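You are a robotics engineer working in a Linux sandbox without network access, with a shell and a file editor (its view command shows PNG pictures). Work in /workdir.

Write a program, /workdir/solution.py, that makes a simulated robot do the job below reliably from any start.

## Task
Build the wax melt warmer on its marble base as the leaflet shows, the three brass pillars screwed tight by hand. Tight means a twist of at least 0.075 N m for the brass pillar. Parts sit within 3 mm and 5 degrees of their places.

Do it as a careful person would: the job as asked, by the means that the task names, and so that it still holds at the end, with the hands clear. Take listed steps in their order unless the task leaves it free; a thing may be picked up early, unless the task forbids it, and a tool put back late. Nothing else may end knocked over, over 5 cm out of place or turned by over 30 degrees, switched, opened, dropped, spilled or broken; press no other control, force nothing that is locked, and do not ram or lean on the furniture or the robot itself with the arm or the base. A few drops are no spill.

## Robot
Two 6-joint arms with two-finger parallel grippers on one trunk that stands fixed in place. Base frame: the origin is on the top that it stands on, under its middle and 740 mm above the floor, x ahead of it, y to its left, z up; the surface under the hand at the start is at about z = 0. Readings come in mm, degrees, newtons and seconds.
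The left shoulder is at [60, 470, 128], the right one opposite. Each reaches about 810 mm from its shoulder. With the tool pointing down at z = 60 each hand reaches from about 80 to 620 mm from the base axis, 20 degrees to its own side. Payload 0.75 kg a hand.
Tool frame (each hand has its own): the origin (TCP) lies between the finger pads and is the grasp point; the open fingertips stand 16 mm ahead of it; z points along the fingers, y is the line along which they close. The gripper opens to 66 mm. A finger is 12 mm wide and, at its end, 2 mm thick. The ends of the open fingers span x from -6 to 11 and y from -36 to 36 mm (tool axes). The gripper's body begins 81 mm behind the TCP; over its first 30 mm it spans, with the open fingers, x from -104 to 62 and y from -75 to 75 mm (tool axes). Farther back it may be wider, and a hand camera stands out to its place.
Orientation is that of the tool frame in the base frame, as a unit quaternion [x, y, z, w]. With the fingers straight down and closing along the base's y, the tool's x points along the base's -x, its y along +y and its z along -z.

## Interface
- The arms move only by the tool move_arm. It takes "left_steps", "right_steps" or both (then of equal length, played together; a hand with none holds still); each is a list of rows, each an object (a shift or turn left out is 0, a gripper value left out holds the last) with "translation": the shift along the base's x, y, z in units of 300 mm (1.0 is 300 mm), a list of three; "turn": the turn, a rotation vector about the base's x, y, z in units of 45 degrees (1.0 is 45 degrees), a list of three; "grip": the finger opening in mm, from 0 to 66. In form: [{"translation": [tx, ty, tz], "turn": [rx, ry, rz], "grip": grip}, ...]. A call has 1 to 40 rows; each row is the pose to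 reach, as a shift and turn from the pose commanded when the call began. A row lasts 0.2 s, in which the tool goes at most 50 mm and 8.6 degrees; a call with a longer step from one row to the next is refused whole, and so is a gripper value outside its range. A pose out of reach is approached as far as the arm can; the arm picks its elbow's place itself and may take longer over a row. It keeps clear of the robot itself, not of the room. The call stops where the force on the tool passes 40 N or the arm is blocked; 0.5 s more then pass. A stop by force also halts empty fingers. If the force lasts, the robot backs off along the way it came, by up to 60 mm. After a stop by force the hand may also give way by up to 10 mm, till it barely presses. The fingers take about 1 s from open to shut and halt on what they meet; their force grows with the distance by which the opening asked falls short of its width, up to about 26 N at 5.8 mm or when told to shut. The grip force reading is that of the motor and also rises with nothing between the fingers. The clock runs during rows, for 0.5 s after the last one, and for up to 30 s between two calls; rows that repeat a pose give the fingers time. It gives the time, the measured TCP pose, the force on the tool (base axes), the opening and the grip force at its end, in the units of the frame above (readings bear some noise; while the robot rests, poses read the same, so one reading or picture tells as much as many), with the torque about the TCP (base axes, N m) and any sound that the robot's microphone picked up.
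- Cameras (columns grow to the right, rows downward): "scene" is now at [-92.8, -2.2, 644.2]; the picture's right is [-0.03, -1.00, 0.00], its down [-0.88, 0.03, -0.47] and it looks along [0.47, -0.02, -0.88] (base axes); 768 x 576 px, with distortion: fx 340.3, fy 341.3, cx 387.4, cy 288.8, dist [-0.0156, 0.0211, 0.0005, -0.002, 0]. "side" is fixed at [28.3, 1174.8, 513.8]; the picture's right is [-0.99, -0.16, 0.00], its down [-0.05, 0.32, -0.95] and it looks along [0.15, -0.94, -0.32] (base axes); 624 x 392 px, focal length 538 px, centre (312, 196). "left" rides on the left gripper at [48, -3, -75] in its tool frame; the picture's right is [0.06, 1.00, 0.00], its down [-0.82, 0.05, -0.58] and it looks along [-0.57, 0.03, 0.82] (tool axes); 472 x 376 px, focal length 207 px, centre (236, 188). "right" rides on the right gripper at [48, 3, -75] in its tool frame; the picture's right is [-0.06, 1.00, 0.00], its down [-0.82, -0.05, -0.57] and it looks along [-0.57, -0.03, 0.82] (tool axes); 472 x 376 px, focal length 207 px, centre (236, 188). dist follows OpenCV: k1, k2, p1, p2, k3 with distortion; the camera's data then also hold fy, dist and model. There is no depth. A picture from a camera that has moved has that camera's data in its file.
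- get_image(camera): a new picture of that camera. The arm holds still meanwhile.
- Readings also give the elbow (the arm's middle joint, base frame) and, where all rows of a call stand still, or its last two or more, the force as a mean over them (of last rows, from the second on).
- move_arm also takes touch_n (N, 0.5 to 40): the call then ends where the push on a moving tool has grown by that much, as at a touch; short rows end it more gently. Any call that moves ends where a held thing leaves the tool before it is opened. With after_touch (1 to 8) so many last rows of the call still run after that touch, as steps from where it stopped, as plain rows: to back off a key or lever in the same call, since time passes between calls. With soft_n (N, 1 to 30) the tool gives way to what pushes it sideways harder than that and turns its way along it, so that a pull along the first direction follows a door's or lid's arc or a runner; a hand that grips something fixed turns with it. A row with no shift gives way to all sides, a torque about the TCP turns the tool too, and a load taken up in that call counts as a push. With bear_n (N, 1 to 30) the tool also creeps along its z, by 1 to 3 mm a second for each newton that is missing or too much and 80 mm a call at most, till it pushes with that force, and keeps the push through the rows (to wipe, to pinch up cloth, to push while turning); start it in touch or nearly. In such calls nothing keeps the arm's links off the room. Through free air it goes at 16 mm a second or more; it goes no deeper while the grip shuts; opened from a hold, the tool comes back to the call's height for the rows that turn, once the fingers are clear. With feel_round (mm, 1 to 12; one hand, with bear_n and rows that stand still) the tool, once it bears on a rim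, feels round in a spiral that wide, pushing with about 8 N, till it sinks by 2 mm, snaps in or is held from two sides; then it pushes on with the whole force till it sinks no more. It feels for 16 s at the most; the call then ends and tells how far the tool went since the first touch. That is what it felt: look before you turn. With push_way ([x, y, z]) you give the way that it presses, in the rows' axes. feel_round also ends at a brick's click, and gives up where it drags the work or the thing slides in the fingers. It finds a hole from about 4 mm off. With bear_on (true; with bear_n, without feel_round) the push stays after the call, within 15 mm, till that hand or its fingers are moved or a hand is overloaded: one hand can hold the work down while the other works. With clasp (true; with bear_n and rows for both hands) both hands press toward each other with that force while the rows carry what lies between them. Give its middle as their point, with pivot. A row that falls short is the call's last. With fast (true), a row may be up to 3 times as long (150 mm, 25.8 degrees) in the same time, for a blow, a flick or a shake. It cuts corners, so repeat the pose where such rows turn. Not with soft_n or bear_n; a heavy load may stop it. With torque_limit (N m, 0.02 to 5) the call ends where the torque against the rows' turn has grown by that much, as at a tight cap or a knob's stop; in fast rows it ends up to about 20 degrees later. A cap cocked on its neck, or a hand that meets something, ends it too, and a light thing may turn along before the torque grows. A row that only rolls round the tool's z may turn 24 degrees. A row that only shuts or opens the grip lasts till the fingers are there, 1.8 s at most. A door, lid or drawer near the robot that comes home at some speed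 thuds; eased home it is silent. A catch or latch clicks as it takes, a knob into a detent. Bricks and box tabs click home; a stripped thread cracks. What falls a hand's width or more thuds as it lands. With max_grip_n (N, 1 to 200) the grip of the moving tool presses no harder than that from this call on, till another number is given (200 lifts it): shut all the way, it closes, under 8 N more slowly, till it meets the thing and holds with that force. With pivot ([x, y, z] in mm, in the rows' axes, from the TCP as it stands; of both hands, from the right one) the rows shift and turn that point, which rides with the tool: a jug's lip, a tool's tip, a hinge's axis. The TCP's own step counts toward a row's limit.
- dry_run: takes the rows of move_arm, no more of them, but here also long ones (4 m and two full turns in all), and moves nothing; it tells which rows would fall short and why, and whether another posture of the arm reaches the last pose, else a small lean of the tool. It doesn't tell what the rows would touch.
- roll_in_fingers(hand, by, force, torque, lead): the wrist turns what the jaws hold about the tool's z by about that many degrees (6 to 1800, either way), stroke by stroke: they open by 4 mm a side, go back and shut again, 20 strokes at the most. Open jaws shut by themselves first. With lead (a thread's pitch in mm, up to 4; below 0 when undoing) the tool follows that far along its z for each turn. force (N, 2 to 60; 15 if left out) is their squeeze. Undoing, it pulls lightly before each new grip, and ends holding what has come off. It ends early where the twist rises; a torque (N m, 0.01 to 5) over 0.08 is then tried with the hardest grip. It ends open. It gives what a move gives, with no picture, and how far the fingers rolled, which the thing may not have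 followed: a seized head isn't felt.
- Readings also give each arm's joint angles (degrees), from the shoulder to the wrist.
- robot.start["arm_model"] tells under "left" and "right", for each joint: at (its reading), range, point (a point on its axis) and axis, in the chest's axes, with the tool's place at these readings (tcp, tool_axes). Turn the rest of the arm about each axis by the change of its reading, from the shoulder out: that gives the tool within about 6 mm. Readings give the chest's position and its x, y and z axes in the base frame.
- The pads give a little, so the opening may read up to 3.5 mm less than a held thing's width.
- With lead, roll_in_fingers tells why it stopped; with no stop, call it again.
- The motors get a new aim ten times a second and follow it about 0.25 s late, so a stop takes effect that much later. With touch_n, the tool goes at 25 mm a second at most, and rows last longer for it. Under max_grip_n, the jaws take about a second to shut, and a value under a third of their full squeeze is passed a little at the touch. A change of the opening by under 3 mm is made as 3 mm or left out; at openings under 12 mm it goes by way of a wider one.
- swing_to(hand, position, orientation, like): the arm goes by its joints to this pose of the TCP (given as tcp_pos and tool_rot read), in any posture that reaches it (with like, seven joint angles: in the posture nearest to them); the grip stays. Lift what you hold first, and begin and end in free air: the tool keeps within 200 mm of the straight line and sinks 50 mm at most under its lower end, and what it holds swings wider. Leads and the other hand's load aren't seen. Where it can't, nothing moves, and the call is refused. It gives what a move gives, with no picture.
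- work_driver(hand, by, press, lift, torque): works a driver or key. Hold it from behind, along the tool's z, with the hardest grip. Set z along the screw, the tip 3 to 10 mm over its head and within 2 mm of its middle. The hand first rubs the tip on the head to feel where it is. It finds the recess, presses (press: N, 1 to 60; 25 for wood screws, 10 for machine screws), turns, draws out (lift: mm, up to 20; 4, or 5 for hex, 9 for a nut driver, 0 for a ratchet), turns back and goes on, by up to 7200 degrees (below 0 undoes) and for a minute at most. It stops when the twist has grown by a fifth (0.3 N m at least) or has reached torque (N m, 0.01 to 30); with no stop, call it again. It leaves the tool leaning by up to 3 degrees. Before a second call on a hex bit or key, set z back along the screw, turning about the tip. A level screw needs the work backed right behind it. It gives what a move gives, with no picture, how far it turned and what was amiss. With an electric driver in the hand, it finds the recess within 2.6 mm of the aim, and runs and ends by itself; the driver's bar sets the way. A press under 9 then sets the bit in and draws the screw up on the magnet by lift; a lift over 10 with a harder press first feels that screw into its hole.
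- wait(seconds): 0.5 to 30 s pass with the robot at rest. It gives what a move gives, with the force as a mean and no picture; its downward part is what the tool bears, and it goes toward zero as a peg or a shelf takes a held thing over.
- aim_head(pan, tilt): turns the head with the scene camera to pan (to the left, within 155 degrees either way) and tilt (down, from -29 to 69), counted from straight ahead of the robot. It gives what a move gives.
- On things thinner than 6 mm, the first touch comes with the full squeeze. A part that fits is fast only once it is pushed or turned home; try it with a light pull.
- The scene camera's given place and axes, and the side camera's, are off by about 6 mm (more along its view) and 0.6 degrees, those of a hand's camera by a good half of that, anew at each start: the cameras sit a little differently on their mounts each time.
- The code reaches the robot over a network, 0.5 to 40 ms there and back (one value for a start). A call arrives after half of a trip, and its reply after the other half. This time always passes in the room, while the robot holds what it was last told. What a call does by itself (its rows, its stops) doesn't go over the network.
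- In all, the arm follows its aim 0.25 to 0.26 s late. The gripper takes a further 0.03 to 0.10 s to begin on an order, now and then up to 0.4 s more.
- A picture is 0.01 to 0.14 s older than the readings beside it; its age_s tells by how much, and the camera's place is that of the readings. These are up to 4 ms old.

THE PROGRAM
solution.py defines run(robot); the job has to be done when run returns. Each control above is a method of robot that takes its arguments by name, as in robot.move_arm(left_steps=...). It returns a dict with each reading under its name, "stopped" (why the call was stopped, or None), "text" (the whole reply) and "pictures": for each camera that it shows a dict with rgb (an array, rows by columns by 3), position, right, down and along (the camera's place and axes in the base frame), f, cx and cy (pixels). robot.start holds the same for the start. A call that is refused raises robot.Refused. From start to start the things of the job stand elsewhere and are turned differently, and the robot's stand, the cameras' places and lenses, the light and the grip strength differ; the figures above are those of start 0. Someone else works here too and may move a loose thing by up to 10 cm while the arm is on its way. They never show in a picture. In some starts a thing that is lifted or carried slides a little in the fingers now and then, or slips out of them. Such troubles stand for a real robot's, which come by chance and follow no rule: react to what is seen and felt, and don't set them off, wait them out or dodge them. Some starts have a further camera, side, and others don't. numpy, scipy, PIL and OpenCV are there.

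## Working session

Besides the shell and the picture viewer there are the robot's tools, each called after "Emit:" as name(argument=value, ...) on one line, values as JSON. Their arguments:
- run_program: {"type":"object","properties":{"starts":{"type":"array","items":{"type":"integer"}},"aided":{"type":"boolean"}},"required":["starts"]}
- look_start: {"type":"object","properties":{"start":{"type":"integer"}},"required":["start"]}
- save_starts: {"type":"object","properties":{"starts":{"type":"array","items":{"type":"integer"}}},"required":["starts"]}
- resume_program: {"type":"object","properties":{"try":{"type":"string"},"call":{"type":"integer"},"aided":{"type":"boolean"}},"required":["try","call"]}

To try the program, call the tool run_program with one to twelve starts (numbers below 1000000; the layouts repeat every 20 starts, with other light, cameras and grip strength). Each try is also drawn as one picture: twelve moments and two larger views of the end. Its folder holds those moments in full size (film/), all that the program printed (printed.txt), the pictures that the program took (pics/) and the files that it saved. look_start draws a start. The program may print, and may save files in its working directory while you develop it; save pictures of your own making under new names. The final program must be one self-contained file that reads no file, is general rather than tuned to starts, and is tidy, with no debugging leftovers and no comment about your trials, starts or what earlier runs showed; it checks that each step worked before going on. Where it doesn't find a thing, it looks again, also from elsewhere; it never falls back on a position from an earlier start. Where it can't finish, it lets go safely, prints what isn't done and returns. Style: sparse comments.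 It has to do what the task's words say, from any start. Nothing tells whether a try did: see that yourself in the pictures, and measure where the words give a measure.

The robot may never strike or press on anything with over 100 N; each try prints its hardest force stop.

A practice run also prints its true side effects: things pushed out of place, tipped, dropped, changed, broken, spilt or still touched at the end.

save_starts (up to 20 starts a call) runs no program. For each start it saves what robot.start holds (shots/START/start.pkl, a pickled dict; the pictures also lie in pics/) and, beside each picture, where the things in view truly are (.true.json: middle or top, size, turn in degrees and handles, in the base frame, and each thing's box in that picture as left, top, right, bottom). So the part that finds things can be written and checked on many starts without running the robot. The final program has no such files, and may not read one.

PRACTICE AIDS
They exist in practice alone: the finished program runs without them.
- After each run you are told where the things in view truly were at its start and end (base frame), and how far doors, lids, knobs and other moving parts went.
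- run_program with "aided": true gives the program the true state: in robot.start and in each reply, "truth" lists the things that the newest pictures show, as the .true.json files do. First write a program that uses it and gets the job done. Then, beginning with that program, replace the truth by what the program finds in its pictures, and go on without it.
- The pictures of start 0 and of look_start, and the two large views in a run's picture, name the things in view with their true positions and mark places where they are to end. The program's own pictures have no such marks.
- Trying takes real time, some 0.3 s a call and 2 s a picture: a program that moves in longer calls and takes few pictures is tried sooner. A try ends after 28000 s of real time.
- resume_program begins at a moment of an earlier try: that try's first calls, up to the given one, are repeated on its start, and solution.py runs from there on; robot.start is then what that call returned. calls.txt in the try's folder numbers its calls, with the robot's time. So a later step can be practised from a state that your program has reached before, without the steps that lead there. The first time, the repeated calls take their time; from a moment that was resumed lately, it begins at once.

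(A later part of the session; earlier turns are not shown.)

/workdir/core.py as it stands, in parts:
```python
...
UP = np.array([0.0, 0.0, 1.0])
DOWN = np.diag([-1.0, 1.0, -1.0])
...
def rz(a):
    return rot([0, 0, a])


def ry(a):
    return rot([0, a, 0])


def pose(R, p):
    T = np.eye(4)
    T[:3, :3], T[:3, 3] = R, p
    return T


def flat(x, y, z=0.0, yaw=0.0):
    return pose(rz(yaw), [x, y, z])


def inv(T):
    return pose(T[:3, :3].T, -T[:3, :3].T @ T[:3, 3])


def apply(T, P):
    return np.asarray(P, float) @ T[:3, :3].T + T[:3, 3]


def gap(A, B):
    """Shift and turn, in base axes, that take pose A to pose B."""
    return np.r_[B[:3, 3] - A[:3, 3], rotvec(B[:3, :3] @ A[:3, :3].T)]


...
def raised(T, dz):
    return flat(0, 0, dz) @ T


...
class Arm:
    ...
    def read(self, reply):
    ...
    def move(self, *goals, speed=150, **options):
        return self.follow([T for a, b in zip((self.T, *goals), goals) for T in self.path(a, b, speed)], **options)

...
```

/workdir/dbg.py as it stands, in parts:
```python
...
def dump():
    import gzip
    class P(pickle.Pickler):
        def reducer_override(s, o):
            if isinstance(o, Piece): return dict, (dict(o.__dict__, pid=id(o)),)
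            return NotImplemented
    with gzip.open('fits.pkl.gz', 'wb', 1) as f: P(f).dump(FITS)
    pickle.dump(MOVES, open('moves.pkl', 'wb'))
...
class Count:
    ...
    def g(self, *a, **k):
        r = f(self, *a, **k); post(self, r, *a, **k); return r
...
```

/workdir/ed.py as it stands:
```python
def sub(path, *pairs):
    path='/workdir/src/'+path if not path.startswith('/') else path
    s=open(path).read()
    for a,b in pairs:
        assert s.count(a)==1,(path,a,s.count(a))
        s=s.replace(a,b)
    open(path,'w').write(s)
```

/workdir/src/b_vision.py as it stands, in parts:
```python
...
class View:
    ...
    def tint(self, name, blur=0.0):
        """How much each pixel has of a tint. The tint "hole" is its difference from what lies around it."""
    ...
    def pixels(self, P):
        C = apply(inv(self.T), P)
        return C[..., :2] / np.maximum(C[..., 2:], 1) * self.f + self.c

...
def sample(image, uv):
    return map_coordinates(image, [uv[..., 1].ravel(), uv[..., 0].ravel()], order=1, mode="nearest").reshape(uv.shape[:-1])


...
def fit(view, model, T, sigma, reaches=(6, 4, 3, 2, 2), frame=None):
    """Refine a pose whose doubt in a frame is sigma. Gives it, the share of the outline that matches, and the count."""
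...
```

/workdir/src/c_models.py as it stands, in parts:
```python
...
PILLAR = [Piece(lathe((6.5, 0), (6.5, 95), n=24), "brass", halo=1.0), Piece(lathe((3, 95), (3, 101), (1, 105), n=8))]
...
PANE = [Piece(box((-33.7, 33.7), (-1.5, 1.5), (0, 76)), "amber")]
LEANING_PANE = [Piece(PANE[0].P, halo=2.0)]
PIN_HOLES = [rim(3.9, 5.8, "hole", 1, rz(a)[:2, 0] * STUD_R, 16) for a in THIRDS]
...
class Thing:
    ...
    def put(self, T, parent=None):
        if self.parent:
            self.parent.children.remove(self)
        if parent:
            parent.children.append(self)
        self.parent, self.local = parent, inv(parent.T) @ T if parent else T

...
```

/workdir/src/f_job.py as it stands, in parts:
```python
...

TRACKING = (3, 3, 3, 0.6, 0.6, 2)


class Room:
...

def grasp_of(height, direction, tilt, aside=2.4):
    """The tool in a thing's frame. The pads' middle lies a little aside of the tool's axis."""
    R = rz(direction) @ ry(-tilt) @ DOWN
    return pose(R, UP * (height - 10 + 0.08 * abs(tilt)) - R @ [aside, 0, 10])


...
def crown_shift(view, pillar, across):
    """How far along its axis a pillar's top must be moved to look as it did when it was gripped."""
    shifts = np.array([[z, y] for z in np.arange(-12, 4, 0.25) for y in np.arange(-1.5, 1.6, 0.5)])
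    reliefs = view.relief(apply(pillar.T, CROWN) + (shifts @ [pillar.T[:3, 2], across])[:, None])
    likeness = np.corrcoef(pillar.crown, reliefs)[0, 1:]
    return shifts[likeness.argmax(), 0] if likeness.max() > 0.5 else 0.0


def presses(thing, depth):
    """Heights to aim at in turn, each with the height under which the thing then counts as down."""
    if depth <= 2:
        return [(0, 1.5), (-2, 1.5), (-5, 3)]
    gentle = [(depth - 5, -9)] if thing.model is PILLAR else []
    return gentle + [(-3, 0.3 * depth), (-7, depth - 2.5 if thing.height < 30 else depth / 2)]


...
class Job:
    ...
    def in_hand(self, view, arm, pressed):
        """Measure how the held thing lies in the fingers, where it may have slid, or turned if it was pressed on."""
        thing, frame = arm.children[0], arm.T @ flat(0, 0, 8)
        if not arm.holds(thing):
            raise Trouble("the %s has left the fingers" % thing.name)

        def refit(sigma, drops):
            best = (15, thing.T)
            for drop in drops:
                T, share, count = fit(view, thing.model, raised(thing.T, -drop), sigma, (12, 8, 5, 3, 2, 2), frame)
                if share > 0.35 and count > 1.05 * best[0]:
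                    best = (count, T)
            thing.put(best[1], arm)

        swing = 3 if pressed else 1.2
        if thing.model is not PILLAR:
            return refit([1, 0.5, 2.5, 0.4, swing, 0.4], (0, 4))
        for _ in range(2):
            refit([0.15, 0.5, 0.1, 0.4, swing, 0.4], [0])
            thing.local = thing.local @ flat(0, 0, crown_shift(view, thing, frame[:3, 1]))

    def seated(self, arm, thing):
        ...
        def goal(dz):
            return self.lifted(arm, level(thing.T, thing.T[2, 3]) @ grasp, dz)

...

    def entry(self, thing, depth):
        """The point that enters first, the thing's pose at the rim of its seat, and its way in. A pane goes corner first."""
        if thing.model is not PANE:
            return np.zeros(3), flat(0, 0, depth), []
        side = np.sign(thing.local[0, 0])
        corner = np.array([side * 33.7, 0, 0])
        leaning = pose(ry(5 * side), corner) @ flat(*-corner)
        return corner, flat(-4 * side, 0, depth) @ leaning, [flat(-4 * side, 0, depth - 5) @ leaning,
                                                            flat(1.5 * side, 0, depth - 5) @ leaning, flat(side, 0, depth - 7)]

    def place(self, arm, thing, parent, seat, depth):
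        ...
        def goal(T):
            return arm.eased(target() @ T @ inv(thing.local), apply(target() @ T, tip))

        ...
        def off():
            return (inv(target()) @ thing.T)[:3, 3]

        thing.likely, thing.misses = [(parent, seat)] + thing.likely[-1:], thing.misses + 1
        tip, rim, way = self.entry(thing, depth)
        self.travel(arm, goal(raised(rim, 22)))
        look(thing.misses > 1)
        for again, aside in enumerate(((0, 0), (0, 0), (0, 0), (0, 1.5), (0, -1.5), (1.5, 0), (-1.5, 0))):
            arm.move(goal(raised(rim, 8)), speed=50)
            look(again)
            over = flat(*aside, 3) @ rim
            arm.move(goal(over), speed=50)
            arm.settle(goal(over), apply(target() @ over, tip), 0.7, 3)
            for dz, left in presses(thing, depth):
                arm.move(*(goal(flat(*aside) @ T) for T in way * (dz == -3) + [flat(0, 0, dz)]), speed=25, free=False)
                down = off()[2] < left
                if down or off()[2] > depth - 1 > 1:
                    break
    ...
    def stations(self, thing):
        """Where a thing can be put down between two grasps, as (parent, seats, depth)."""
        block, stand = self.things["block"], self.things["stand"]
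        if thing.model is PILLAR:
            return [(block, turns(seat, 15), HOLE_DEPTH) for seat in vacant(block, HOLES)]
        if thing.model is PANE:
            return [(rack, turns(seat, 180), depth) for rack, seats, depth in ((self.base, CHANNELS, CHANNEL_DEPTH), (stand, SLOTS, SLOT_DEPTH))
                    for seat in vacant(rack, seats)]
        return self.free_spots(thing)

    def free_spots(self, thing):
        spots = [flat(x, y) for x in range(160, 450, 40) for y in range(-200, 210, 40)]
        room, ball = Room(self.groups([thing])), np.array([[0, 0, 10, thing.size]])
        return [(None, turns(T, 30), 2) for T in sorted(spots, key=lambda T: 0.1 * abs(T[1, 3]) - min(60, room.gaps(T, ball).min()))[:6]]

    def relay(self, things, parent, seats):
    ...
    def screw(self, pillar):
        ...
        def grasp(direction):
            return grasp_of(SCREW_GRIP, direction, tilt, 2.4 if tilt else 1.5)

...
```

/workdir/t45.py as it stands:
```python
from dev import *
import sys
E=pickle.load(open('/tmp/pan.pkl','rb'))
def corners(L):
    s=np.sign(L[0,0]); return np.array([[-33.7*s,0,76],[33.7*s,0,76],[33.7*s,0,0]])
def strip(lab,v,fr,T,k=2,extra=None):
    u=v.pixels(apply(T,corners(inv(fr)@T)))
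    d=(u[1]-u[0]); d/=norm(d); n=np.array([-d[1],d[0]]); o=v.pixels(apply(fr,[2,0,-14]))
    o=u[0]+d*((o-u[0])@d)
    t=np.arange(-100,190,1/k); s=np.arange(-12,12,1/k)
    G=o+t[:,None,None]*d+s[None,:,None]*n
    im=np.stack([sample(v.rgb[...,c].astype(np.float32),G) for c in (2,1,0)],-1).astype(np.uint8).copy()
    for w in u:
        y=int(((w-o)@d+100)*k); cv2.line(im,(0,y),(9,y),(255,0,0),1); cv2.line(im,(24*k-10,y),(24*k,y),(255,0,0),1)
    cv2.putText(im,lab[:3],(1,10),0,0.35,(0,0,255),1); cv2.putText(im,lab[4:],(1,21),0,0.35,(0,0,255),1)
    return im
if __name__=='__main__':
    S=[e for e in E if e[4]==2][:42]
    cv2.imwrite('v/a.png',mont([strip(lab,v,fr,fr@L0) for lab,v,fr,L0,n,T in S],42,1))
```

View /workdir/v/a.png

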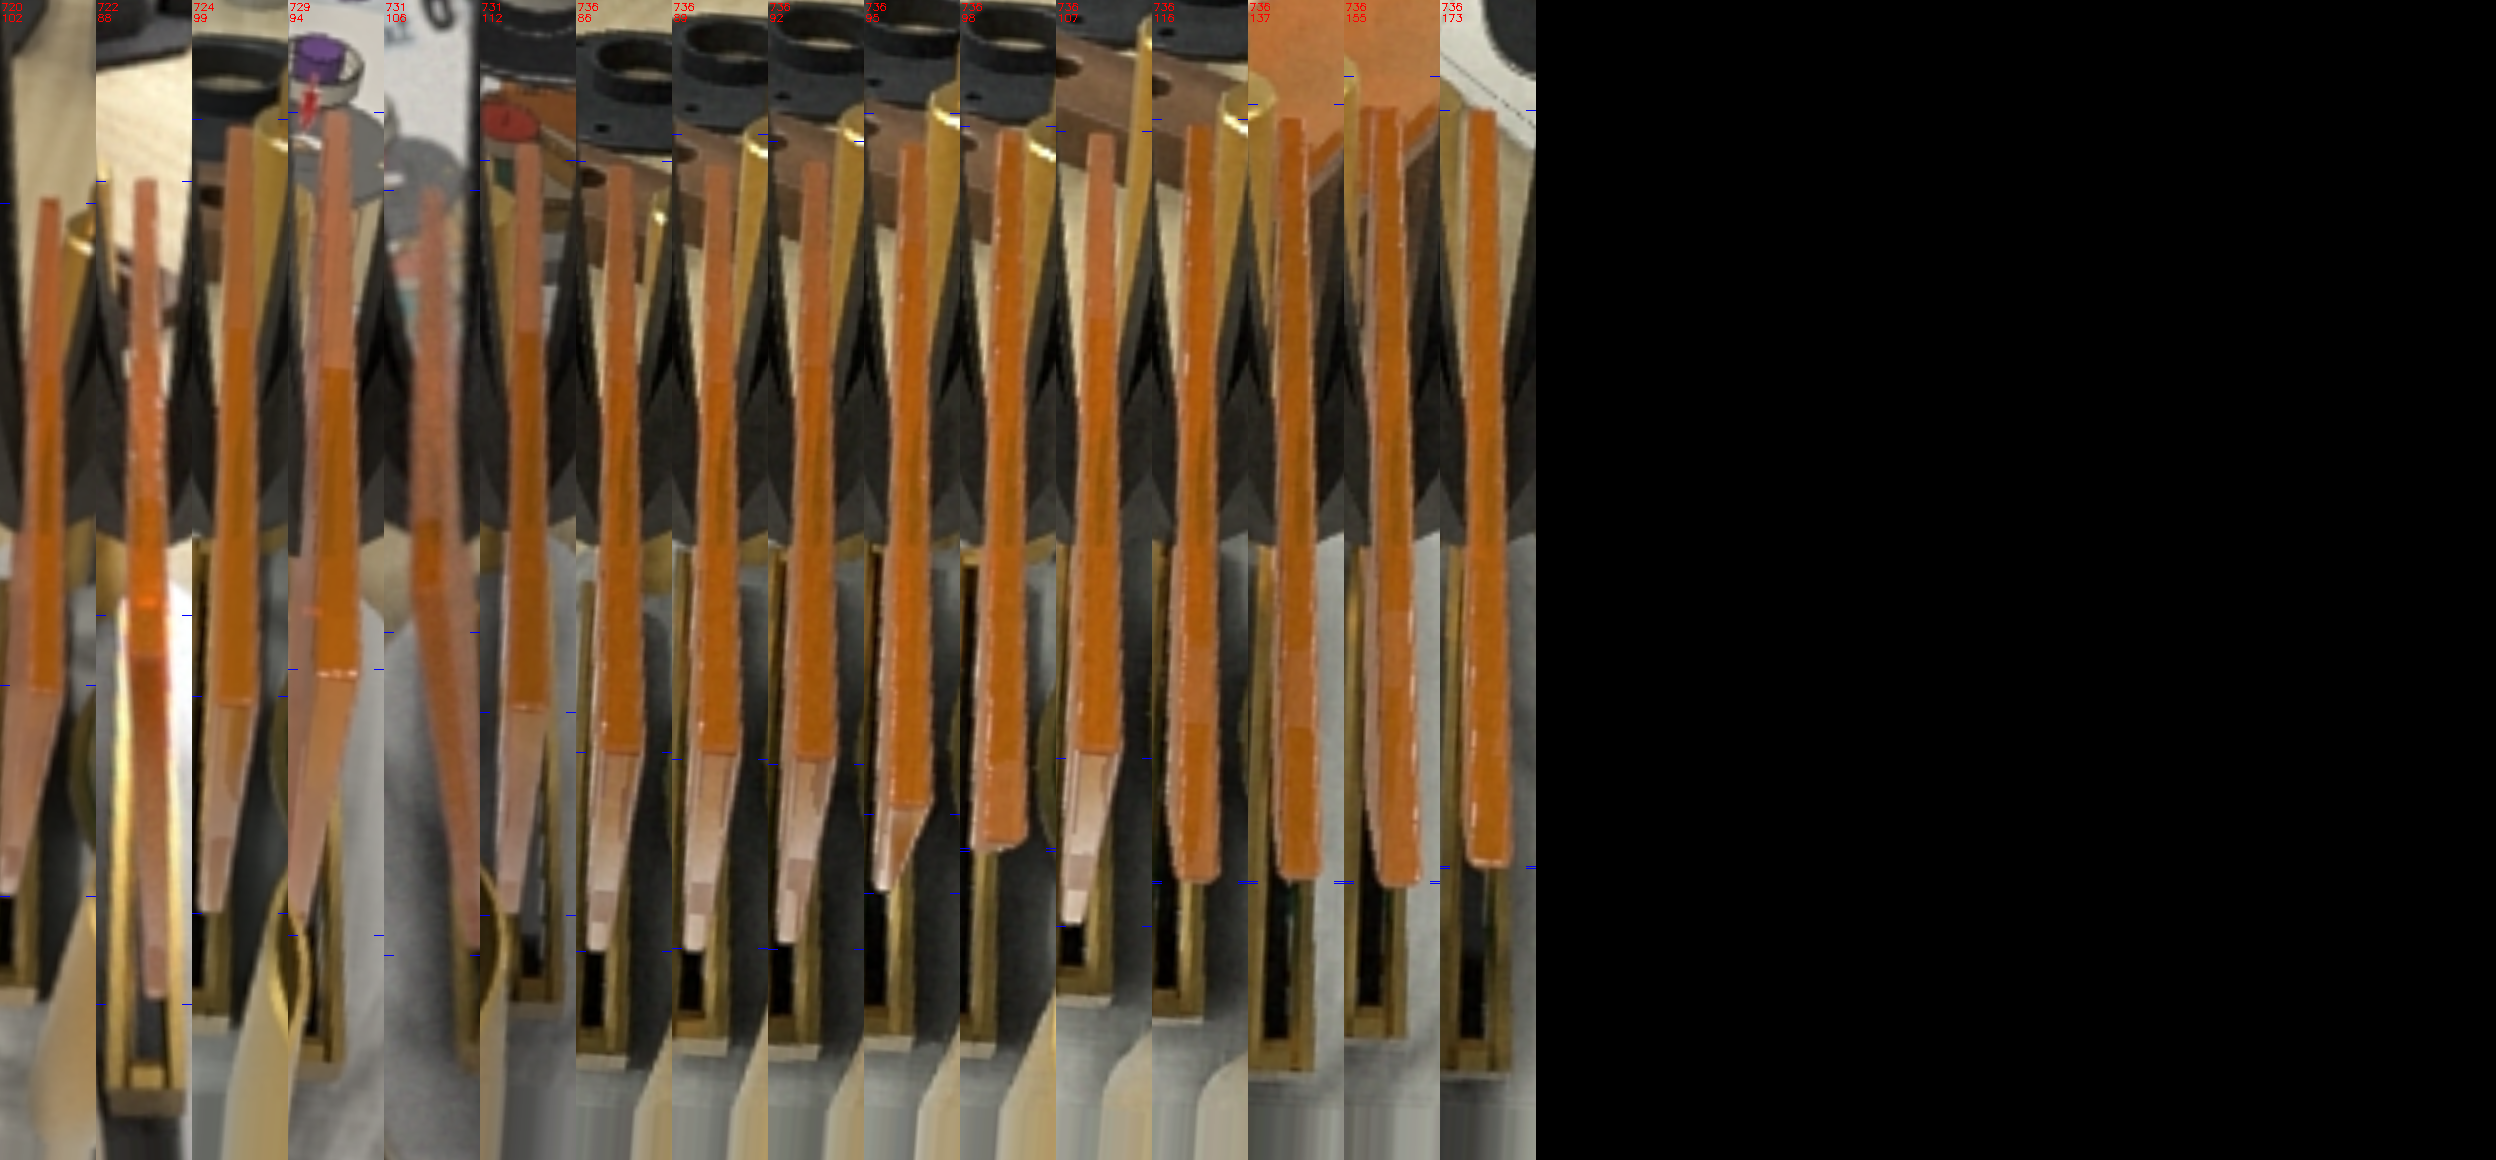

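```bash
cd /workdir && cat > t46.py <<'EOF'
from t45 import *
import sys
def pane_slip(view, T, pad, side, pressed):
    """The pose, among those slid and turned between the pads, at which a held pane's three visible corners show best."""
    corners = np.array([[side * (x + d * step), y, z] for x, z, step in ((-33.7, 76, -1.2), (33.7, 76, 0.6), (33.7, 0, 1.2))
                        for d in (-3, -1.5, -0.6, 0.6, 1.5, 3) for y in (-3.5, -0.6, 0.6, 3.5)])
    shifts = np.array([[x, 0, z] for x in np.arange(-3, 3.1, 0.5) for z in np.arange(-12, 6, 0.5)])
    best = (-9, T)
    for pitch in np.arange(-20, 20, 0.5):
        turned = T @ pose(ry(pitch), pad) @ flat(0, -pad[1], -pad[2])
        uv = view.pixels(apply(turned, corners + shifts[:, None])).reshape(-1, 3, 2, 3, 4, 2)
        amber, brass = (-np.diff(sample(view.tint(name), uv).mean(3), axis=2)[:, :, 0] for name in ("amber", "brass"))
        fall = amber @ [-W, 0.5, 0.5, -W]
        fall[:, 1] = np.maximum(fall[:, 1], brass[:, 1, 1:3].mean(1) * 0.3)
        fall[:, 2] *= uv[:, 1, 1, 2, 0, 1] > uv[:, 2, 0, 0, 0, 1]
        score = (fall / (abs(fall) + 0.15)).sum(1) - 0.02 * shifts[:, 0] ** 2 - (0.005 if pressed else 0.04) * abs(pitch) - 0.008 * abs(shifts[:, 2])
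        i = score.argmax()
        if score[i] > best[0]: best = (score[i], turned @ flat(*shifts[i]), fall[i])
    return best
W=float(sys.argv[1])
if __name__=='__main__':
    R=[]
    for lab,v,fr,L0,n,T in E:
        if n==1: L=L0
        s=np.sign(L0[0,0])
        t=time.time(); r=pane_slip(v,fr@L,apply(inv(L),[2.4,0,2]),s,n>2)
        T=fit(v,PANE,r[1],[0.1,0.5,0.1,0.4,0.1,0.4],(5,3,2,2),fr)[0]
        L=inv(fr)@T; g=gap(flat(0,0,52),inv(L0)@L@flat(0,0,52))*[s,s,1,s,s,1]
        print(lab,n,'%.1f %.1f %.1f'%tuple(g[[0,2,4]]),'(%.1f)'%(-s*apply(inv(L0),[2.4,0,2])[0]) if n==1 else '')
        R.append(T)
    pickle.dump(R,open('/tmp/panr.pkl','wb'))
EOF
python t46.py 0.45 | paste - - - - | expand -t 36
```

```text
521:76 1 0.5 0.0 -0.5 (-0.0)        521:79 2 0.5 -0.0 -0.5              521:85 1 1.0 0.5 -0.0 (-0.5)        521:88 2 1.0 0.5 0.0 
521:94 1 0.9 1.0 -0.0 (-0.4)        521:97 2 0.9 1.0 -0.0               525:76 1 1.0 -0.0 -0.0 (-0.5)       525:79 2 1.0 -0.0 -0.0 
525:85 1 2.0 0.5 -0.0 (-0.0)        525:88 2 2.0 1.0 -0.0               525:94 1 1.2 -0.0 -0.0 (0.3)        525:97 2 1.2 0.0 -0.0 
528:76 1 0.6 -3.5 -1.0 (0.5)        528:79 2 1.5 1.0 -0.5               528:85 1 2.1 0.5 -0.0 (-0.6)        528:88 2 2.6 1.0 -0.0 
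528:97 1 1.1 0.0 -0.0 (-0.6)        528:100 2 1.6 0.5 -0.0              532:92 1 0.1 0.5 -0.5 (0.9)         532:95 2 0.1 0.5 -0.5 
532:101 1 1.0 0.5 0.0 (0.0)         532:104 2 0.5 0.5 -0.0              532:110 1 0.4 0.0 -0.0 (-0.4)       532:113 2 0.4 0.5 -0.0 
536:77 1 0.8 1.0 -0.0 (0.3)         536:80 2 0.8 1.5 0.0                536:86 1 1.4 -3.0 -0.5 (-0.4)       536:89 2 0.9 -3.5 -0.5 
536:95 1 1.2 2.0 -0.0 (0.3)         536:98 2 1.1 1.0 -0.5               720:84 1 1.2 -5.5 -0.0 (-0.2)       720:87 2 1.2 -5.5 -0.5 
720:93 1 0.7 0.5 -0.0 (-0.7)        720:96 2 0.2 -0.5 0.0               720:102 1 2.2 -6.0 0.0 (-1.2)       720:105 2 1.6 -6.5 0.5 
720:111 1 2.3 -2.0 0.0 (-0.3)       720:114 2 1.8 -2.5 0.0              721:87 1 1.0 0.5 -0.5 (-0.5)        721:90 2 1.0 0.5 -0.5 
721:96 1 0.8 0.5 -0.0 (-0.3)        721:99 2 0.8 0.5 -0.0               721:105 1 1.0 0.5 -0.0 (0.5)        721:108 2 1.0 0.5 -0.0 
722:85 1 -0.1 0.0 -1.0 (1.6)        722:88 2 -1.0 0.0 -3.0              722:94 1 0.7 1.5 -0.5 (-1.2)        722:97 2 0.2 1.0 -0.5 
722:103 1 1.1 0.5 -0.5 (-0.7)       722:106 2 1.1 0.5 -0.5              723:88 1 -0.1 0.5 -0.5 (1.1)        723:91 2 -0.1 0.5 -0.5 
723:97 1 0.8 1.0 -0.0 (0.7)         723:100 2 0.8 0.5 -0.0              723:106 1 1.4 2.0 0.0 (-0.4)        723:109 2 0.9 0.5 0.0 
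724:87 1 0.9 0.5 -0.5 (-0.4)        724:90 2 0.9 0.5 -0.5               724:96 1 2.3 2.5 -0.0 (-0.8)        724:99 2 1.8 2.0 -0.0 
724:105 1 1.5 1.0 -0.0 (-0.5)       724:108 2 1.5 0.5 -0.0              726:91 1 0.4 0.5 -0.5 (-0.9)        726:94 2 0.9 1.0 -0.5 
726:100 1 -0.1 0.5 -0.0 (1.1)       726:103 2 -0.1 0.5 -0.0             726:109 1 0.2 0.5 -0.0 (-0.2)       726:112 2 0.7 1.0 -0.0 
729:85 1 -0.7 -0.0 -0.0 (1.2)       729:88 2 -0.2 0.5 0.0               729:94 1 -1.1 0.0 1.0 (-0.3)        729:97 2 1.4 1.5 1.0 
729:103 1 0.3 -0.0 -0.0 (0.2)       729:106 2 0.3 -0.0 -0.0             730:86 1 1.7 1.0 0.0 (-0.2)         730:89 2 1.3 1.0 0.0 
730:95 1 1.7 1.5 0.5 (0.9)          730:98 2 1.7 1.5 0.5                730:104 1 1.6 0.5 0.5 (0.4)         730:107 2 1.6 1.5 0.5 
730:110 3 1.6 1.5 0.0               730:113 4 1.1 1.5 0.5               731:94 1 1.4 1.0 -0.0 (0.6)         731:97 2 0.9 1.0 -0.5 
731:103 1 -0.4 -0.5 1.0 (0.3)       731:106 2 0.6 -0.0 1.5              731:112 1 1.5 -1.5 -0.0 (0.5)       731:115 2 1.5 1.0 0.0 
731:121 1 2.4 1.0 -0.0 (-0.9)       731:124 2 2.4 0.5 -0.0              736:86 1 0.1 -3.5 -0.5 (1.0)        736:89 2 0.1 -4.0 -0.5 
736:92 3 -0.0 -3.5 0.5              736:95 4 0.1 -3.1 6.5               736:98 5 -0.9 -3.1 13.5             736:101 6 -1.5 -2.5 17.0 
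736:104 7 -1.5 -2.5 17.0            736:107 8 0.5 -0.1 2.0              736:110 9 -1.3 -2.0 7.0             736:113 10 -1.2 -1.5 6.0 
736:116 11 -0.1 -0.1 6.5            736:119 12 -0.6 -0.1 6.0            736:137 18 -0.4 2.4 20.5            736:155 24 -0.3 4.0 22.5 
736:173 30 -1.3 -1.5 19.0           736:191 36 -2.0 -2.3 18.0           736:209 42 -1.9 -1.9 17.5           736:227 48 -2.3 -0.8 9.0 
736:245 54 0.4 0.3 8.0              736:263 60 -0.1 -0.1 7.0            736:281 66 0.4 0.3 8.0              736:299 72 0.4 0.3 8.0 
736:317 78 0.0 0.4 3.0              736:335 84 0.0 1.0 -0.0             736:344 1 1.2 1.0 0.0 (0.3)         736:347 2 1.2 1.0 0.0 
736:353 1 1.0 0.5 -0.5 (-0.0)       736:356 2 1.0 0.5 -0.5              736:362 1 1.1 -1.5 -0.5 (-0.5)      736:365 2 1.1 -1.5 -0.5 
```

```bash
cd /workdir && sed -i 's/(-3.5, -0.6, 0.6, 3.5)/(-Y, -0.5, 0.5, Y)/; s/^W=float(sys.argv\[1\])/W,Y=map(float,sys.argv[1:3])/' t46.py && python t46.py 0.5 2.7 | paste - - - - | expand -t 36
```

```text
521:76 1 0.5 0.0 -0.5 (-0.0)        521:79 2 0.5 -0.0 -0.5              521:85 1 1.0 0.5 -0.0 (-0.5)        521:88 2 1.5 1.0 -0.0 
521:94 1 0.9 1.0 -0.0 (-0.4)        521:97 2 0.9 0.5 -0.5               525:76 1 1.0 0.0 -0.5 (-0.5)        525:79 2 1.0 -0.0 -0.5 
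525:85 1 2.0 0.5 -0.0 (-0.0)        525:88 2 2.0 1.0 -0.0               525:94 1 1.2 0.5 -0.0 (0.3)         525:97 2 1.2 0.5 -0.0 
528:76 1 0.6 -3.5 -1.0 (0.5)        528:79 2 1.5 1.0 -1.0               528:85 1 2.1 0.5 -0.0 (-0.6)        528:88 2 2.6 1.0 -0.0 
528:97 1 1.6 0.5 -0.0 (-0.6)        528:100 2 1.6 0.5 -0.0              532:92 1 0.1 0.5 -0.5 (0.9)         532:95 2 0.1 0.5 -0.5 
532:101 1 0.5 0.5 -0.5 (0.0)        532:104 2 0.5 0.5 -0.5              532:110 1 0.9 0.5 -0.5 (-0.4)       532:113 2 0.4 0.5 -0.0 
536:77 1 0.8 1.5 -0.0 (0.3)         536:80 2 0.8 0.5 -0.0               536:86 1 1.4 -3.0 -0.5 (-0.4)       536:89 2 1.4 -3.0 -1.0 
536:95 1 1.2 2.0 -0.0 (0.3)         536:98 2 1.7 1.0 -0.0               720:84 1 1.2 -5.5 -0.5 (-0.2)       720:87 2 1.2 -5.5 -0.5 
720:93 1 0.2 -0.0 -0.5 (-0.7)       720:96 2 -0.3 -0.5 -0.5             720:102 1 2.7 -5.5 0.0 (-1.2)       720:105 2 2.7 -5.5 0.0 
720:111 1 2.3 -2.0 0.0 (-0.3)       720:114 2 2.3 -2.0 0.0              721:87 1 1.0 0.5 -0.5 (-0.5)        721:90 2 1.0 0.5 -0.5 
721:96 1 1.3 1.0 -0.5 (-0.3)        721:99 2 1.3 1.0 -0.5               721:105 1 1.5 1.5 -0.0 (0.5)        721:108 2 1.5 1.0 -0.5 
722:85 1 -0.1 0.0 -1.0 (1.6)        722:88 2 -1.0 0.5 -2.5              722:94 1 0.2 1.0 -0.5 (-1.2)        722:97 2 0.2 1.0 -0.5 
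722:103 1 0.7 -0.0 -0.5 (-0.7)      722:106 2 1.1 0.5 -0.5              723:88 1 -0.1 0.5 -0.5 (1.1)        723:91 2 -0.1 0.5 -0.5 
723:97 1 0.8 1.0 -0.0 (0.7)         723:100 2 0.8 0.5 -0.5              723:106 1 0.9 1.5 -0.0 (-0.4)       723:109 2 0.9 1.5 -0.5 
724:87 1 0.9 0.5 -0.5 (-0.4)        724:90 2 0.9 0.5 -0.5               724:96 1 2.3 2.5 -0.0 (-0.8)        724:99 2 1.8 2.0 -0.0 
724:105 1 1.5 1.0 -0.0 (-0.5)       724:108 2 1.5 0.5 -0.0              726:91 1 0.4 0.5 -0.5 (-0.9)        726:94 2 0.9 1.0 -0.5 
726:100 1 0.4 1.0 -0.5 (1.1)        726:103 2 0.4 0.5 -1.0              726:109 1 0.7 1.0 -0.0 (-0.2)       726:112 2 0.7 1.0 -0.5 
729:85 1 -0.2 0.5 -0.5 (1.2)        729:88 2 0.3 1.0 -0.5               729:94 1 -1.1 0.0 1.0 (-0.3)        729:97 2 0.4 1.5 -0.0 
729:103 1 0.3 -0.0 -0.0 (0.2)       729:106 2 0.3 -0.0 -0.5             730:86 1 1.7 1.0 0.0 (-0.2)         730:89 2 1.7 1.5 -0.5 
730:95 1 2.2 2.0 0.5 (0.9)          730:98 2 2.1 2.0 0.5                730:104 1 1.6 1.0 -0.0 (0.4)        730:107 2 1.6 1.5 -0.0 
730:110 3 1.6 1.5 -0.0              730:113 4 1.6 1.5 -0.5              731:94 1 1.4 1.0 -0.0 (0.6)         731:97 2 0.4 0.5 -0.0 
731:103 1 0.1 -0.0 1.0 (0.3)        731:106 2 0.6 -0.0 1.0              731:112 1 1.0 -2.0 0.5 (0.5)        731:115 2 1.5 1.5 0.5 
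731:121 1 2.4 0.5 -0.0 (-0.9)       731:124 2 2.4 0.5 -0.0              736:86 1 0.1 -3.5 -0.5 (1.0)        736:89 2 0.6 -4.0 -0.5 
736:92 3 0.0 -3.5 -0.0              736:95 4 0.8 -2.2 5.0               736:98 5 -0.9 -2.0 9.0              736:101 6 0.0 0.9 6.5 
736:104 7 -0.5 -1.2 15.0            736:107 8 -0.5 -0.5 2.5             736:110 9 -1.3 -2.0 7.0             736:113 10 -1.3 -2.0 6.0 
736:116 11 -0.6 -0.1 6.0            736:119 12 -2.1 -0.9 4.0            736:137 18 -1.3 0.1 22.5            736:155 24 -1.6 1.9 26.0 
736:173 30 -1.3 -1.5 19.0           736:191 36 -2.0 -2.3 18.0           736:209 42 -2.1 -2.3 18.0           736:227 48 -2.9 -1.2 9.5 
736:245 54 -0.1 -0.1 7.5            736:263 60 1.0 0.7 7.5              736:281 66 0.4 0.3 8.0              736:299 72 0.4 0.3 8.0 
736:317 78 0.5 0.9 2.5              736:335 84 0.0 1.0 -0.0             736:344 1 0.7 0.5 -0.5 (0.3)        736:347 2 1.2 1.0 -0.5 
736:353 1 1.0 0.5 -0.5 (-0.0)       736:356 2 1.0 0.5 -0.5              736:362 1 1.1 -1.5 -0.5 (-0.5)      736:365 2 1.1 -1.5 -0.5 
```

```bash
cd /workdir && python - <<'EOF'
s=open('t46.py').read()
a=s.index('        amber, brass'); b=s.index('        fall[:, 2] *=')
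s=s[:a]+'''        fall = -np.diff(sample(view.tint("amber"), uv).mean(3), axis=2)[:, :, 0]
        fall = (fall * [[-W, 0.5, 0.5, -W], [0, G, G, 0], [-W, 0.5, 0.5, -W]]).sum(2)
'''+s[b:]
s=s.replace('W,Y=map(float,sys.argv[1:3])','W,Y,G=map(float,sys.argv[1:4])')
open('t46.py','w').write(s)
EOF
python t46.py 0.45 3.3 0.7 | paste - - - - | expand -t 36
```

```text
521:76 1 1.0 0.0 -0.0 (-0.0)        521:79 2 1.0 0.5 -0.0               521:85 1 1.5 0.5 0.5 (-0.5)         521:88 2 1.5 0.5 0.5 
521:94 1 1.4 1.0 0.5 (-0.4)         521:97 2 1.4 1.0 0.5                525:76 1 1.5 -0.0 0.0 (-0.5)        525:79 2 1.5 -0.0 0.0 
525:85 1 2.0 0.5 1.0 (-0.0)         525:88 2 2.0 0.5 1.0                525:94 1 1.7 -0.0 0.5 (0.3)         525:97 2 1.7 -0.0 0.5 
528:76 1 2.0 1.5 -0.0 (0.5)         528:79 2 2.0 1.0 -0.0               528:85 1 2.6 0.5 0.5 (-0.6)         528:88 2 2.6 1.0 0.5 
528:97 1 2.1 0.5 0.5 (-0.6)         528:100 2 2.1 0.5 0.5               532:92 1 0.6 0.5 -0.0 (0.9)         532:95 2 0.6 1.0 -0.0 
532:101 1 1.0 0.5 0.0 (0.0)         532:104 2 1.0 1.0 0.0               532:110 1 0.9 0.0 0.0 (-0.4)        532:113 2 1.0 0.5 1.0 
536:77 1 0.8 1.0 0.5 (0.3)          536:80 2 0.8 0.5 -0.0               536:86 1 1.9 -3.0 -0.0 (-0.4)       536:89 2 1.4 -3.5 -0.0 
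536:95 1 1.7 2.0 0.5 (0.3)          536:98 2 1.7 1.0 -0.0               720:84 1 1.7 -5.5 -0.0 (-0.2)       720:87 2 1.7 -5.5 0.0 
720:93 1 0.7 -0.0 -0.0 (-0.7)       720:96 2 0.2 -0.5 -0.0              720:102 1 2.6 -6.0 0.5 (-1.2)       720:105 2 2.6 -6.0 1.0 
720:111 1 2.3 -2.0 0.5 (-0.3)       720:114 2 2.3 -2.0 0.5              721:87 1 1.5 1.0 -0.0 (-0.5)        721:90 2 1.5 1.0 -0.0 
721:96 1 1.3 0.5 -0.0 (-0.3)        721:99 2 1.3 0.5 0.5                721:105 1 1.5 1.0 0.0 (0.5)         721:108 2 2.0 1.0 -0.0 
722:85 1 1.3 -0.0 1.0 (1.6)         722:88 2 -1.0 0.5 -2.5              722:94 1 0.2 1.5 -1.5 (-1.2)        722:97 2 3.6 0.3 4.5 
722:103 1 1.6 0.5 0.0 (-0.7)        722:106 2 1.6 0.5 0.0               723:88 1 0.4 0.5 0.0 (1.1)          723:91 2 0.4 0.5 0.0 
723:97 1 1.3 1.0 0.5 (0.7)          723:100 2 1.3 1.0 0.5               723:106 1 1.4 2.0 0.0 (-0.4)        723:109 2 0.9 0.5 0.0 
724:87 1 1.4 1.0 -0.0 (-0.4)        724:90 2 1.4 1.0 -0.0               724:96 1 2.3 2.5 0.5 (-0.8)         724:99 2 2.3 2.0 0.5 
724:105 1 2.0 1.0 0.5 (-0.5)        724:108 2 2.0 0.5 0.5               726:91 1 0.9 0.5 -0.0 (-0.9)        726:94 2 1.4 1.0 -0.0 
726:100 1 0.9 1.0 -0.0 (1.1)        726:103 2 1.4 1.5 -0.0              726:109 1 1.2 1.5 -0.0 (-0.2)       726:112 2 1.2 1.5 -0.0 
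729:85 1 0.3 0.5 -0.0 (1.2)         729:88 2 0.3 0.5 -0.0               729:94 1 -0.7 -0.5 1.5 (-0.3)       729:97 2 0.9 1.5 1.0 
729:103 1 0.8 -0.0 0.5 (0.2)        729:106 2 0.8 -0.0 0.5              730:86 1 1.7 1.0 0.0 (-0.2)         730:89 2 1.7 1.0 0.0 
730:95 1 1.7 1.5 0.5 (0.9)          730:98 2 1.7 1.5 0.5                730:104 1 1.6 0.5 0.5 (0.4)         730:107 2 2.1 2.0 0.5 
730:110 3 2.1 2.0 0.5               730:113 4 2.1 2.0 -0.0              731:94 1 1.4 1.0 -0.0 (0.6)         731:97 2 1.9 1.5 -0.0 
731:103 1 -0.4 -0.5 1.0 (0.3)       731:106 2 0.6 0.5 1.0               731:112 1 1.5 -1.5 -0.0 (0.5)       731:115 2 2.0 1.5 0.5 
731:121 1 2.4 0.5 -0.0 (-0.9)       731:124 2 2.4 0.5 -0.0              736:86 1 0.5 -3.5 -0.0 (1.0)        736:89 2 0.5 -3.5 -0.0 
736:92 3 0.5 -3.5 0.5               736:95 4 0.1 -3.1 6.5               736:98 5 -1.7 -3.5 15.0             736:101 6 -2.4 -3.2 19.0 
736:104 7 -2.5 -3.2 19.5            736:107 8 0.5 0.4 2.0               736:110 9 0.2 -1.2 8.0              736:113 10 -1.2 -1.5 6.0 
736:116 11 -1.0 -2.2 19.5           736:119 12 -1.5 -3.1 21.0           736:137 18 -0.5 0.4 7.0             736:155 24 -1.6 6.1 4.0 
736:173 30 -2.0 0.6 6.5             736:191 36 -1.2 -1.5 16.0           736:209 42 -1.9 -1.9 17.5           736:227 48 -1.8 -1.9 17.0 
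736:245 54 0.4 0.3 8.0              736:263 60 1.0 0.7 7.5              736:281 66 0.4 0.3 8.0              736:299 72 0.4 0.3 8.0 
736:317 78 0.5 0.4 3.5              736:335 84 0.5 1.0 0.5              736:344 1 1.2 1.0 0.0 (0.3)         736:347 2 1.2 1.0 0.0 
736:353 1 1.5 1.0 0.0 (-0.0)        736:356 2 1.5 1.0 -0.0              736:362 1 1.5 -1.5 0.0 (-0.5)       736:365 2 1.5 -1.5 -0.0 
```

```bash
cd /workdir && python - <<'EOF'
from ed import sub
sub('c_models.py',('''LEANING_PANE =''','''PANE_CORNERS = np.array([[x + d * step, y, z] for x, z, step in ((-33.7, 76, -1.2), (33.7, 76, 0.6), (33.7, 0, 1.2))
                         for d in (-3, -1.5, -0.6, 0.6, 1.5, 3) for y in (-3.3, -0.5, 0.5, 3.3)])
LEANING_PANE ='''))
sub('f_job.py',('''def presses(''','''def pane_slip(view, pane, pressed):
    """The pose, among those slid and turned between the pads, at which a held pane's three visible corners show best."""
    corners, pad = PANE_CORNERS * np.sign([pane.local[0, 0], 1, 1]), apply(inv(pane.local), PADS)
    shifts = np.array([[x, 0, z] for x in np.arange(-3, 3.1, 0.5) for z in np.arange(-12, 6, 0.5)])
    across = [[-0.45, 0.5, 0.5, -0.45], [0, 0.7, 0.7, 0], [-0.45, 0.5, 0.5, -0.45]]
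    found = []
    for pitch in np.arange(-15, 15.1, 0.5):
        T = pane.T @ pose(ry(pitch), pad) @ flat(0, -pad[1], -pad[2])
        uv = view.pixels(apply(T, corners + shifts[:, None])).reshape(-1, 3, 2, 3, 4, 2)
        amber = sample(view.tint("amber"), uv).mean(3)
        fall = ((amber[:, :, 0] - amber[:, :, 1]) * across).sum(2)
        fall[:, 2] *= uv[:, 1, 1, 2, 0, 1] > uv[:, 2, 0, 0, 0, 1]  # the top corner may hide the bottom one
        score = (fall / (abs(fall) + 0.15)).sum(1) - 0.02 * shifts[:, 0] ** 2 - 0.008 * abs(shifts[:, 2])
        found.append((score.max() - (0.005 if pressed else 0.07) * abs(pitch), T @ flat(*shifts[score.argmax()])))
    return max(found, key=lambda f: f[0])[1]


def presses('''),
('''def grasp_of(height, direction, tilt, aside=2.4):
    """The tool in a thing's frame. The pads' middle lies a little aside of the tool's axis."""
    R = rz(direction) @ ry(-tilt) @ DOWN
    return pose(R, UP * (height - 10 + 0.08 * abs(tilt)) - R @ [aside, 0, 10])
''','''def grasp_of(height, direction, tilt, pads=PADS):
    """The tool in a thing's frame."""
    R = rz(direction) @ ry(-tilt) @ DOWN
    return pose(R, UP * (height - 10 + 0.08 * abs(tilt)) - R @ pads)
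'''),
('''TRACKING = (3, 3, 3, 0.6, 0.6, 2)
''','''TRACKING = (3, 3, 3, 0.6, 0.6, 2)
PADS = (2.4, 0, 10)
'''),
('2.4 if tilt else 1.5)','PADS if tilt else (1.5, 0, 10))'),
('''        if thing.model is not PILLAR:
            return refit([1, 0.5, 2.5, 0.4, swing, 0.4], (0, 4))
        for _ in range(2):
            refit([0.15, 0.5, 0.1, 0.4, swing, 0.4], [0])
            thing.local = thing.local @ flat(0, 0, crown_shift(view, thing, frame[:3, 1]))
''','''        if thing.model is PANE:
            thing.put(pane_slip(view, thing, pressed), arm)
            refit([0.1, 0.5, 0.1, 0.4, 0.1, 0.4])
        elif thing.model is PILLAR:
            for _ in range(2):
                refit([0.15, 0.5, 0.1, 0.4, swing, 0.4])
                thing.local = thing.local @ flat(0, 0, crown_shift(view, thing, frame[:3, 1]))
        else:
            refit([1, 0.5, 2.5, 0.4, swing, 0.4], (0, 4))
'''),
('def refit(sigma, drops):','def refit(sigma, drops=(0,)):'),
('''    def entry(self, thing, depth):
        """The point that enters first, the thing's pose at the rim of its seat, and its way in. A pane goes corner first."""
        if thing.model is not PANE:
            return np.zeros(3), flat(0, 0, depth), []
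        side = np.sign(thing.local[0, 0])
        corner = np.array([side * 33.7, 0, 0])
        leaning = pose(ry(5 * side), corner) @ flat(*-corner)
        return corner, flat(-4 * side, 0, depth) @ leaning, [flat(-4 * side, 0, depth - 5) @ leaning,
                                                            flat(1.5 * side, 0, depth - 5) @ leaning, flat(side, 0, depth - 7)]
''','''    def entry(self, thing, depth, again=0):
        """The point that enters first, the thing's pose at the rim of its seat, and its way in.

        A pane feels for its slot with one corner, and with the other one after a miss."""
        if thing.model is not PANE:
            return np.zeros(3), flat(0, 0, depth), []
        side = np.sign(thing.local[0, 0]) * (-1) ** again
        corner = np.array([side * 33.7, 0, 0])
        rim = flat(-4 * side, 0, depth) @ pose(ry(5 * side), corner) @ flat(*-corner)
        way = [flat(x * side, y, z) @ rim for x, y, z in ((0, 0, -3), (0, 2, -3), (0, -2, -3), (0, 0, -5), (5.5, 0, -5))]
        return corner, rim, way + [flat(side, 0, depth - 7)]
'''),
('''            arm.move(goal(raised(rim, 8)), speed=50)
''','''            tip, rim, way = self.entry(thing, depth, again)
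            arm.move(goal(raised(rim, 8)), speed=50)
'''))
EOF
./build.sh dbg.py; python -c "import solution"; grep -n "plate\|TROUBLE\|SLID" runs/027_start31/log.txt | sed -n 1,200p | cut -c1-150 | head -90
```

```text
184:  TROUBLE t678 c333 f102 the amber pane needs another grasp 10.9 [366.7  15.4 136.1]
251:      fit130 track sight top plate 0.99 250 [-1.2  0.2 -1.9 -0.3 -0.3  0.6]
252:      fit131 track sight top plate 0.98 249 [-0.  -0.  -0.1 -0.1 -0.1  0.1]
253: pick t821 c401 f132 l top plate tilt 22 open 55.4 [-0.8  0.1 -1.  -0.4 -0.5 -0.1]
254:      fit132 in_hand refit top plate 0.97 237 [ 2.8 -0.5  2.4  0.  -0.1 -0. ]
255:      fit133 in_hand refit top plate 0.97 237 [ 1.4 -0.5 -1.3  0.  -0.1 -0. ]
256:  SLID t827 c403 f134 top plate [ 2.8 -0.5  2.4  0.  -0.1 -0. ]
257:      fit134 in_hand refit top plate 0.96 235 [ 0. -0. -0. -0. -0.  0.]
258:      fit135 in_hand refit top plate 0.96 235 [-1.4 -0.  -3.7 -0.  -0.   0. ]
261: place t835 c408 f136 top plate
263:      fit137 seated sight top plate 0.94 230 [ 2.2 -0.6  4.8  5.2 -3.  -2.3]
265:      fit139 seated sight top plate 0.87 170 [ 2.6 -1.1  5.2  5.3 -3.  -1.8]
266: seated False top plate 0.87 [ 2.6 -1.1  5.2  5.3 -3.  -1.8]
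267:  TROUBLE t841 c413 f140 the top plate does not sit right 63.3 [390.8  43.4 244.3]
293: pick t857 c422 f142 l top plate tilt 22 open 55.2 [ 0.7  2.1  0.2 -5.   3.2  1.8]
294:      fit142 in_hand refit top plate 0.93 235 [-0.4 -1.2  0.1  0.   1.1  0.1]
295:      fit143 in_hand refit top plate 0.93 234 [-2.  -1.5 -3.5  0.   1.1  0. ]
296:      fit144 in_hand refit top plate 0.92 232 [ 0.  -0.  -0.  -0.   0.   0.1]
297:      fit145 in_hand refit top plate 0.92 232 [-1.7 -0.4 -3.6 -0.   0.   0. ]
300:      fit146 in_hand refit top plate 0.90 230 [ 0.3  0.1 -0.2 -0.3  1.3  0.1]
301:      fit147 in_hand refit top plate 0.90 230 [-1.5 -0.3 -3.8 -0.3  1.3  0.1]
304:      fit148 in_hand refit top plate 0.90 229 [ 0.2 -0.  -0.   0.   0.8  0. ]
305:      fit149 in_hand refit top plate 0.90 229 [-1.7 -0.4 -3.5  0.   0.8 -0. ]
308:      fit150 in_hand refit top plate 0.87 222 [ 0.1 -0.  -0.1 -0.   0.7 -0. ]
309:      fit151 in_hand refit top plate 0.87 222 [-1.8 -0.4 -3.5  0.   0.7 -0. ]
312:      fit152 in_hand refit top plate 0.88 214 [ 0.2  0.   0.   0.   0.9 -0. ]
313:      fit153 in_hand refit top plate 0.88 214 [-1.7 -0.4 -3.5  0.   0.9 -0. ]
316:      fit154 in_hand refit top plate 0.88 215 [ 0.2 -0.  -0.1  0.   1.  -0. ]
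317:      fit155 in_hand refit top plate 0.88 214 [-1.8 -0.4 -3.5  0.   0.9 -0. ]
320:      fit156 in_hand refit top plate 0.86 212 [ 0.3 -0.  -0.   0.   1.3  0. ]
321:      fit157 in_hand refit top plate 0.87 214 [-1.8 -0.4 -3.4  0.   1.3  0. ]
324:  TROUBLE t930 c472 f158 the top plate does not go in 54.9 [409.6  20.4 147.9]
348:      fit158 in_hand refit top plate 0.86 211 [ 0.2 -0.  -0.1  0.2  1.1 -0. ]
349:      fit159 in_hand refit top plate 0.86 212 [-1.9 -0.4 -3.5  0.2  1.1 -0. ]
350:      fit160 in_hand refit top plate 0.84 207 [ 0.  0.  0.  0. -0.  0.]
351:      fit161 in_hand refit top plate 0.54 132 [-1.2 -0.2 -2.4  0.1  3.  -0. ]
354:      fit162 in_hand refit top plate 0.83 204 [ 0.2 -0.  -0.   0.   0.8  0. ]
355:      fit163 in_hand refit top plate 0.84 206 [-2.  -0.4 -3.3  0.   0.8  0. ]
358:      fit164 in_hand refit top plate 0.83 206 [ 0.2 -0.  -0.1  0.1  1.3  0.1]
359:      fit165 in_hand refit top plate 0.83 206 [-2.  -0.4 -3.4  0.1  1.3  0. ]
362:      fit166 in_hand refit top plate 0.82 206 [ 0.4 -0.  -0.2  0.1  1.8  0.1]
363:      fit167 in_hand refit top plate 0.82 204 [-1.9 -0.4 -3.4  0.1  1.8  0. ]
366:      fit168 in_hand refit top plate 0.83 208 [ 0.4 -0.  -0.1  0.1  1.4  0. ]
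367:      fit169 in_hand refit top plate 0.82 207 [-2.1 -0.4 -3.2  0.1  1.3 -0. ]
370:      fit170 in_hand refit top plate 0.80 202 [ 0.4 -0.  -0.2  0.2  1.9 -0. ]
371:      fit171 in_hand refit top plate 0.79 198 [-2.1 -0.4 -3.3  0.1  1.9 -0.1]
374:      fit172 in_hand refit top plate 0.79 200 [ 0.3 -0.  -0.2  0.   1.5 -0. ]
375:      fit173 in_hand refit top plate 0.79 200 [-2.3 -0.3 -3.2  0.   1.6 -0. ]
378:  TROUBLE t994 c515 f174 the top plate does not go in 54.9 [408.2  21.7 147.7]
402:      fit174 in_hand refit top plate 0.71 168 [ 0.4 -0.  -0.2  0.1  1.9 -0.1]
403:      fit175 in_hand refit top plate 0.71 170 [-2.3 -0.4 -3.1  0.1  1.9 -0.1]
404:      fit176 in_hand refit top plate 0.72 171 [-0.  0. -0.  0. -0.  0.]
405:      fit177 in_hand refit top plate 0.73 169 [-2.6 -0.3 -2.9  0.   0.4 -0. ]
408:      fit178 in_hand refit top plate 0.73 168 [ 0.3  0.  -0.2  0.1  1.6 -0.1]
409:      fit179 in_hand refit top plate 0.66 151 [-2.4 -0.3 -3.1 -0.   1.3 -0.2]
412:      fit180 in_hand refit top plate 0.68 153 [ 0.3 -0.1 -0.3  0.2  1.8 -0.1]
413:      fit181 in_hand refit top plate 0.31 74 [-1.6 -0.3 -2.4  0.1 -0.8 -0.1]
416:      fit182 in_hand refit top plate 0.63 141 [ 0.3 -0.1 -0.2  0.1  1.5 -0.2]
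417:      fit183 in_hand refit top plate 0.13 29 [-0.5 -0.1 -1.  -0.  -0.3 -0.1]
420:      fit184 in_hand refit top plate 0.68 147 [ 0.3 -0.1 -0.1  0.1  1.7 -0.1]
421:      fit185 in_hand refit top plate 0.26 59 [-1.4 -0.2 -2.   0.  -0.4 -0.1]
424:      fit186 in_hand refit top plate 0.65 142 [ 0.1 -0.1 -0.3  0.   1.3 -0.2]
425:      fit187 in_hand refit top plate 0.12 27 [-0.7 -0.1 -1.4  0.1 -0.3 -0.1]
428:      fit188 in_hand refit top plate 0.66 150 [ 0.2 -0.  -0.2  0.3  1.4 -0. ]
429:      fit189 in_hand refit top plate 0.24 55 [-1.3 -0.1 -1.7  0.  -1.4 -0. ]
432:  TROUBLE t1057 c557 f190 the top plate does not go in 54.9 [406.9  23.9 145.5]
456:      fit190 in_hand refit top plate 0.64 158 [ 0.2 -0.1 -0.4  0.1  1.7 -0.3]
457:      fit191 in_hand refit top plate 0.15 36 [ 0.2 -0.  -0.8  0.1  0.1  0.1]
458:      fit192 in_hand refit top plate 0.56 137 [-0.1 -0.  -0.1 -0.1 -0.1 -0. ]
459:      fit193 in_hand refit top plate 0.20 47 [-0.3  0.1 -0.9 -0.1  0.7 -0. ]
462: place t1075 c566 f194 top plate
463:      fit194 seated sight top plate 0.45 113 [ 0.4 -0.9 -3.9  0.7 -0.1 -0. ]
464:      fit195 seated sight top plate 0.74 189 [-2.  -8.3 -4.1 -0.4 -0.8 -0.1]
465:      fit196 seated sight top plate 0.95 234 [-0.4 -1.7 -0.5  1.1  0.1 -0.4]
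466: seated True top plate 0.95 [-0.4 -1.7 -0.5  1.1  0.1 -0.4]
467:  TROUBLE t1078 c569 f197 the top plate needs another grasp 63.8 [206.  -74.   61.2]
492:      fit198 track sight top plate 1.00 233 [ 0.1 -0.8 -2.  -0.1 -0.4 -0.6]
493:      fit199 track sight top plate 1.00 233 [ 1.   1.  -0.1 -0.1 -0.1  0.1]
494:      fit200 track sight top plate 0.99 234 [-0.  -0.1 -1.9 -0.2 -0.6  0.2]
495:      fit201 track sight top plate 0.99 234 [ 1.   0.  -0.1 -0.1 -0.1  0.1]
496: pick t1102 c581 f202 l top plate tilt 15 open 54.6 [-0.2  0.4 -0.3 -0.8  0.2  0.3]
497:      fit202 in_hand refit top plate 0.93 240 [ 0.4 -0.6  0.2  0.1 -0.2 -0. ]
498:      fit203 in_hand refit top plate 0.93 240 [-0.6 -0.6 -3.7  0.1 -0.2 -0. ]
499:      fit204 in_hand refit top plate 0.92 237 [-0. -0. -0. -0.  0.  0.]
500:      fit205 in_hand refit top plate 0.92 237 [-1.1 -0.1 -3.9 -0.  -0.   0. ]
503:      fit206 in_hand refit top plate 0.91 235 [ 0.4 -0.  -0.3  0.   1.2 -0. ]
504:      fit207 in_hand refit top plate 0.91 235 [-0.7 -0.1 -4.1  0.   1.2 -0. ]
506: place t1126 c596 f208 top plate
508:      fit209 seated sight top plate 0.94 225 [-0.8  0.3 -0.4 -0.5 -0.6 -1.1]
509: seated True top plate 0.94 [-0.8  0.3 -0.4 -0.5 -0.6 -1.1]
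```

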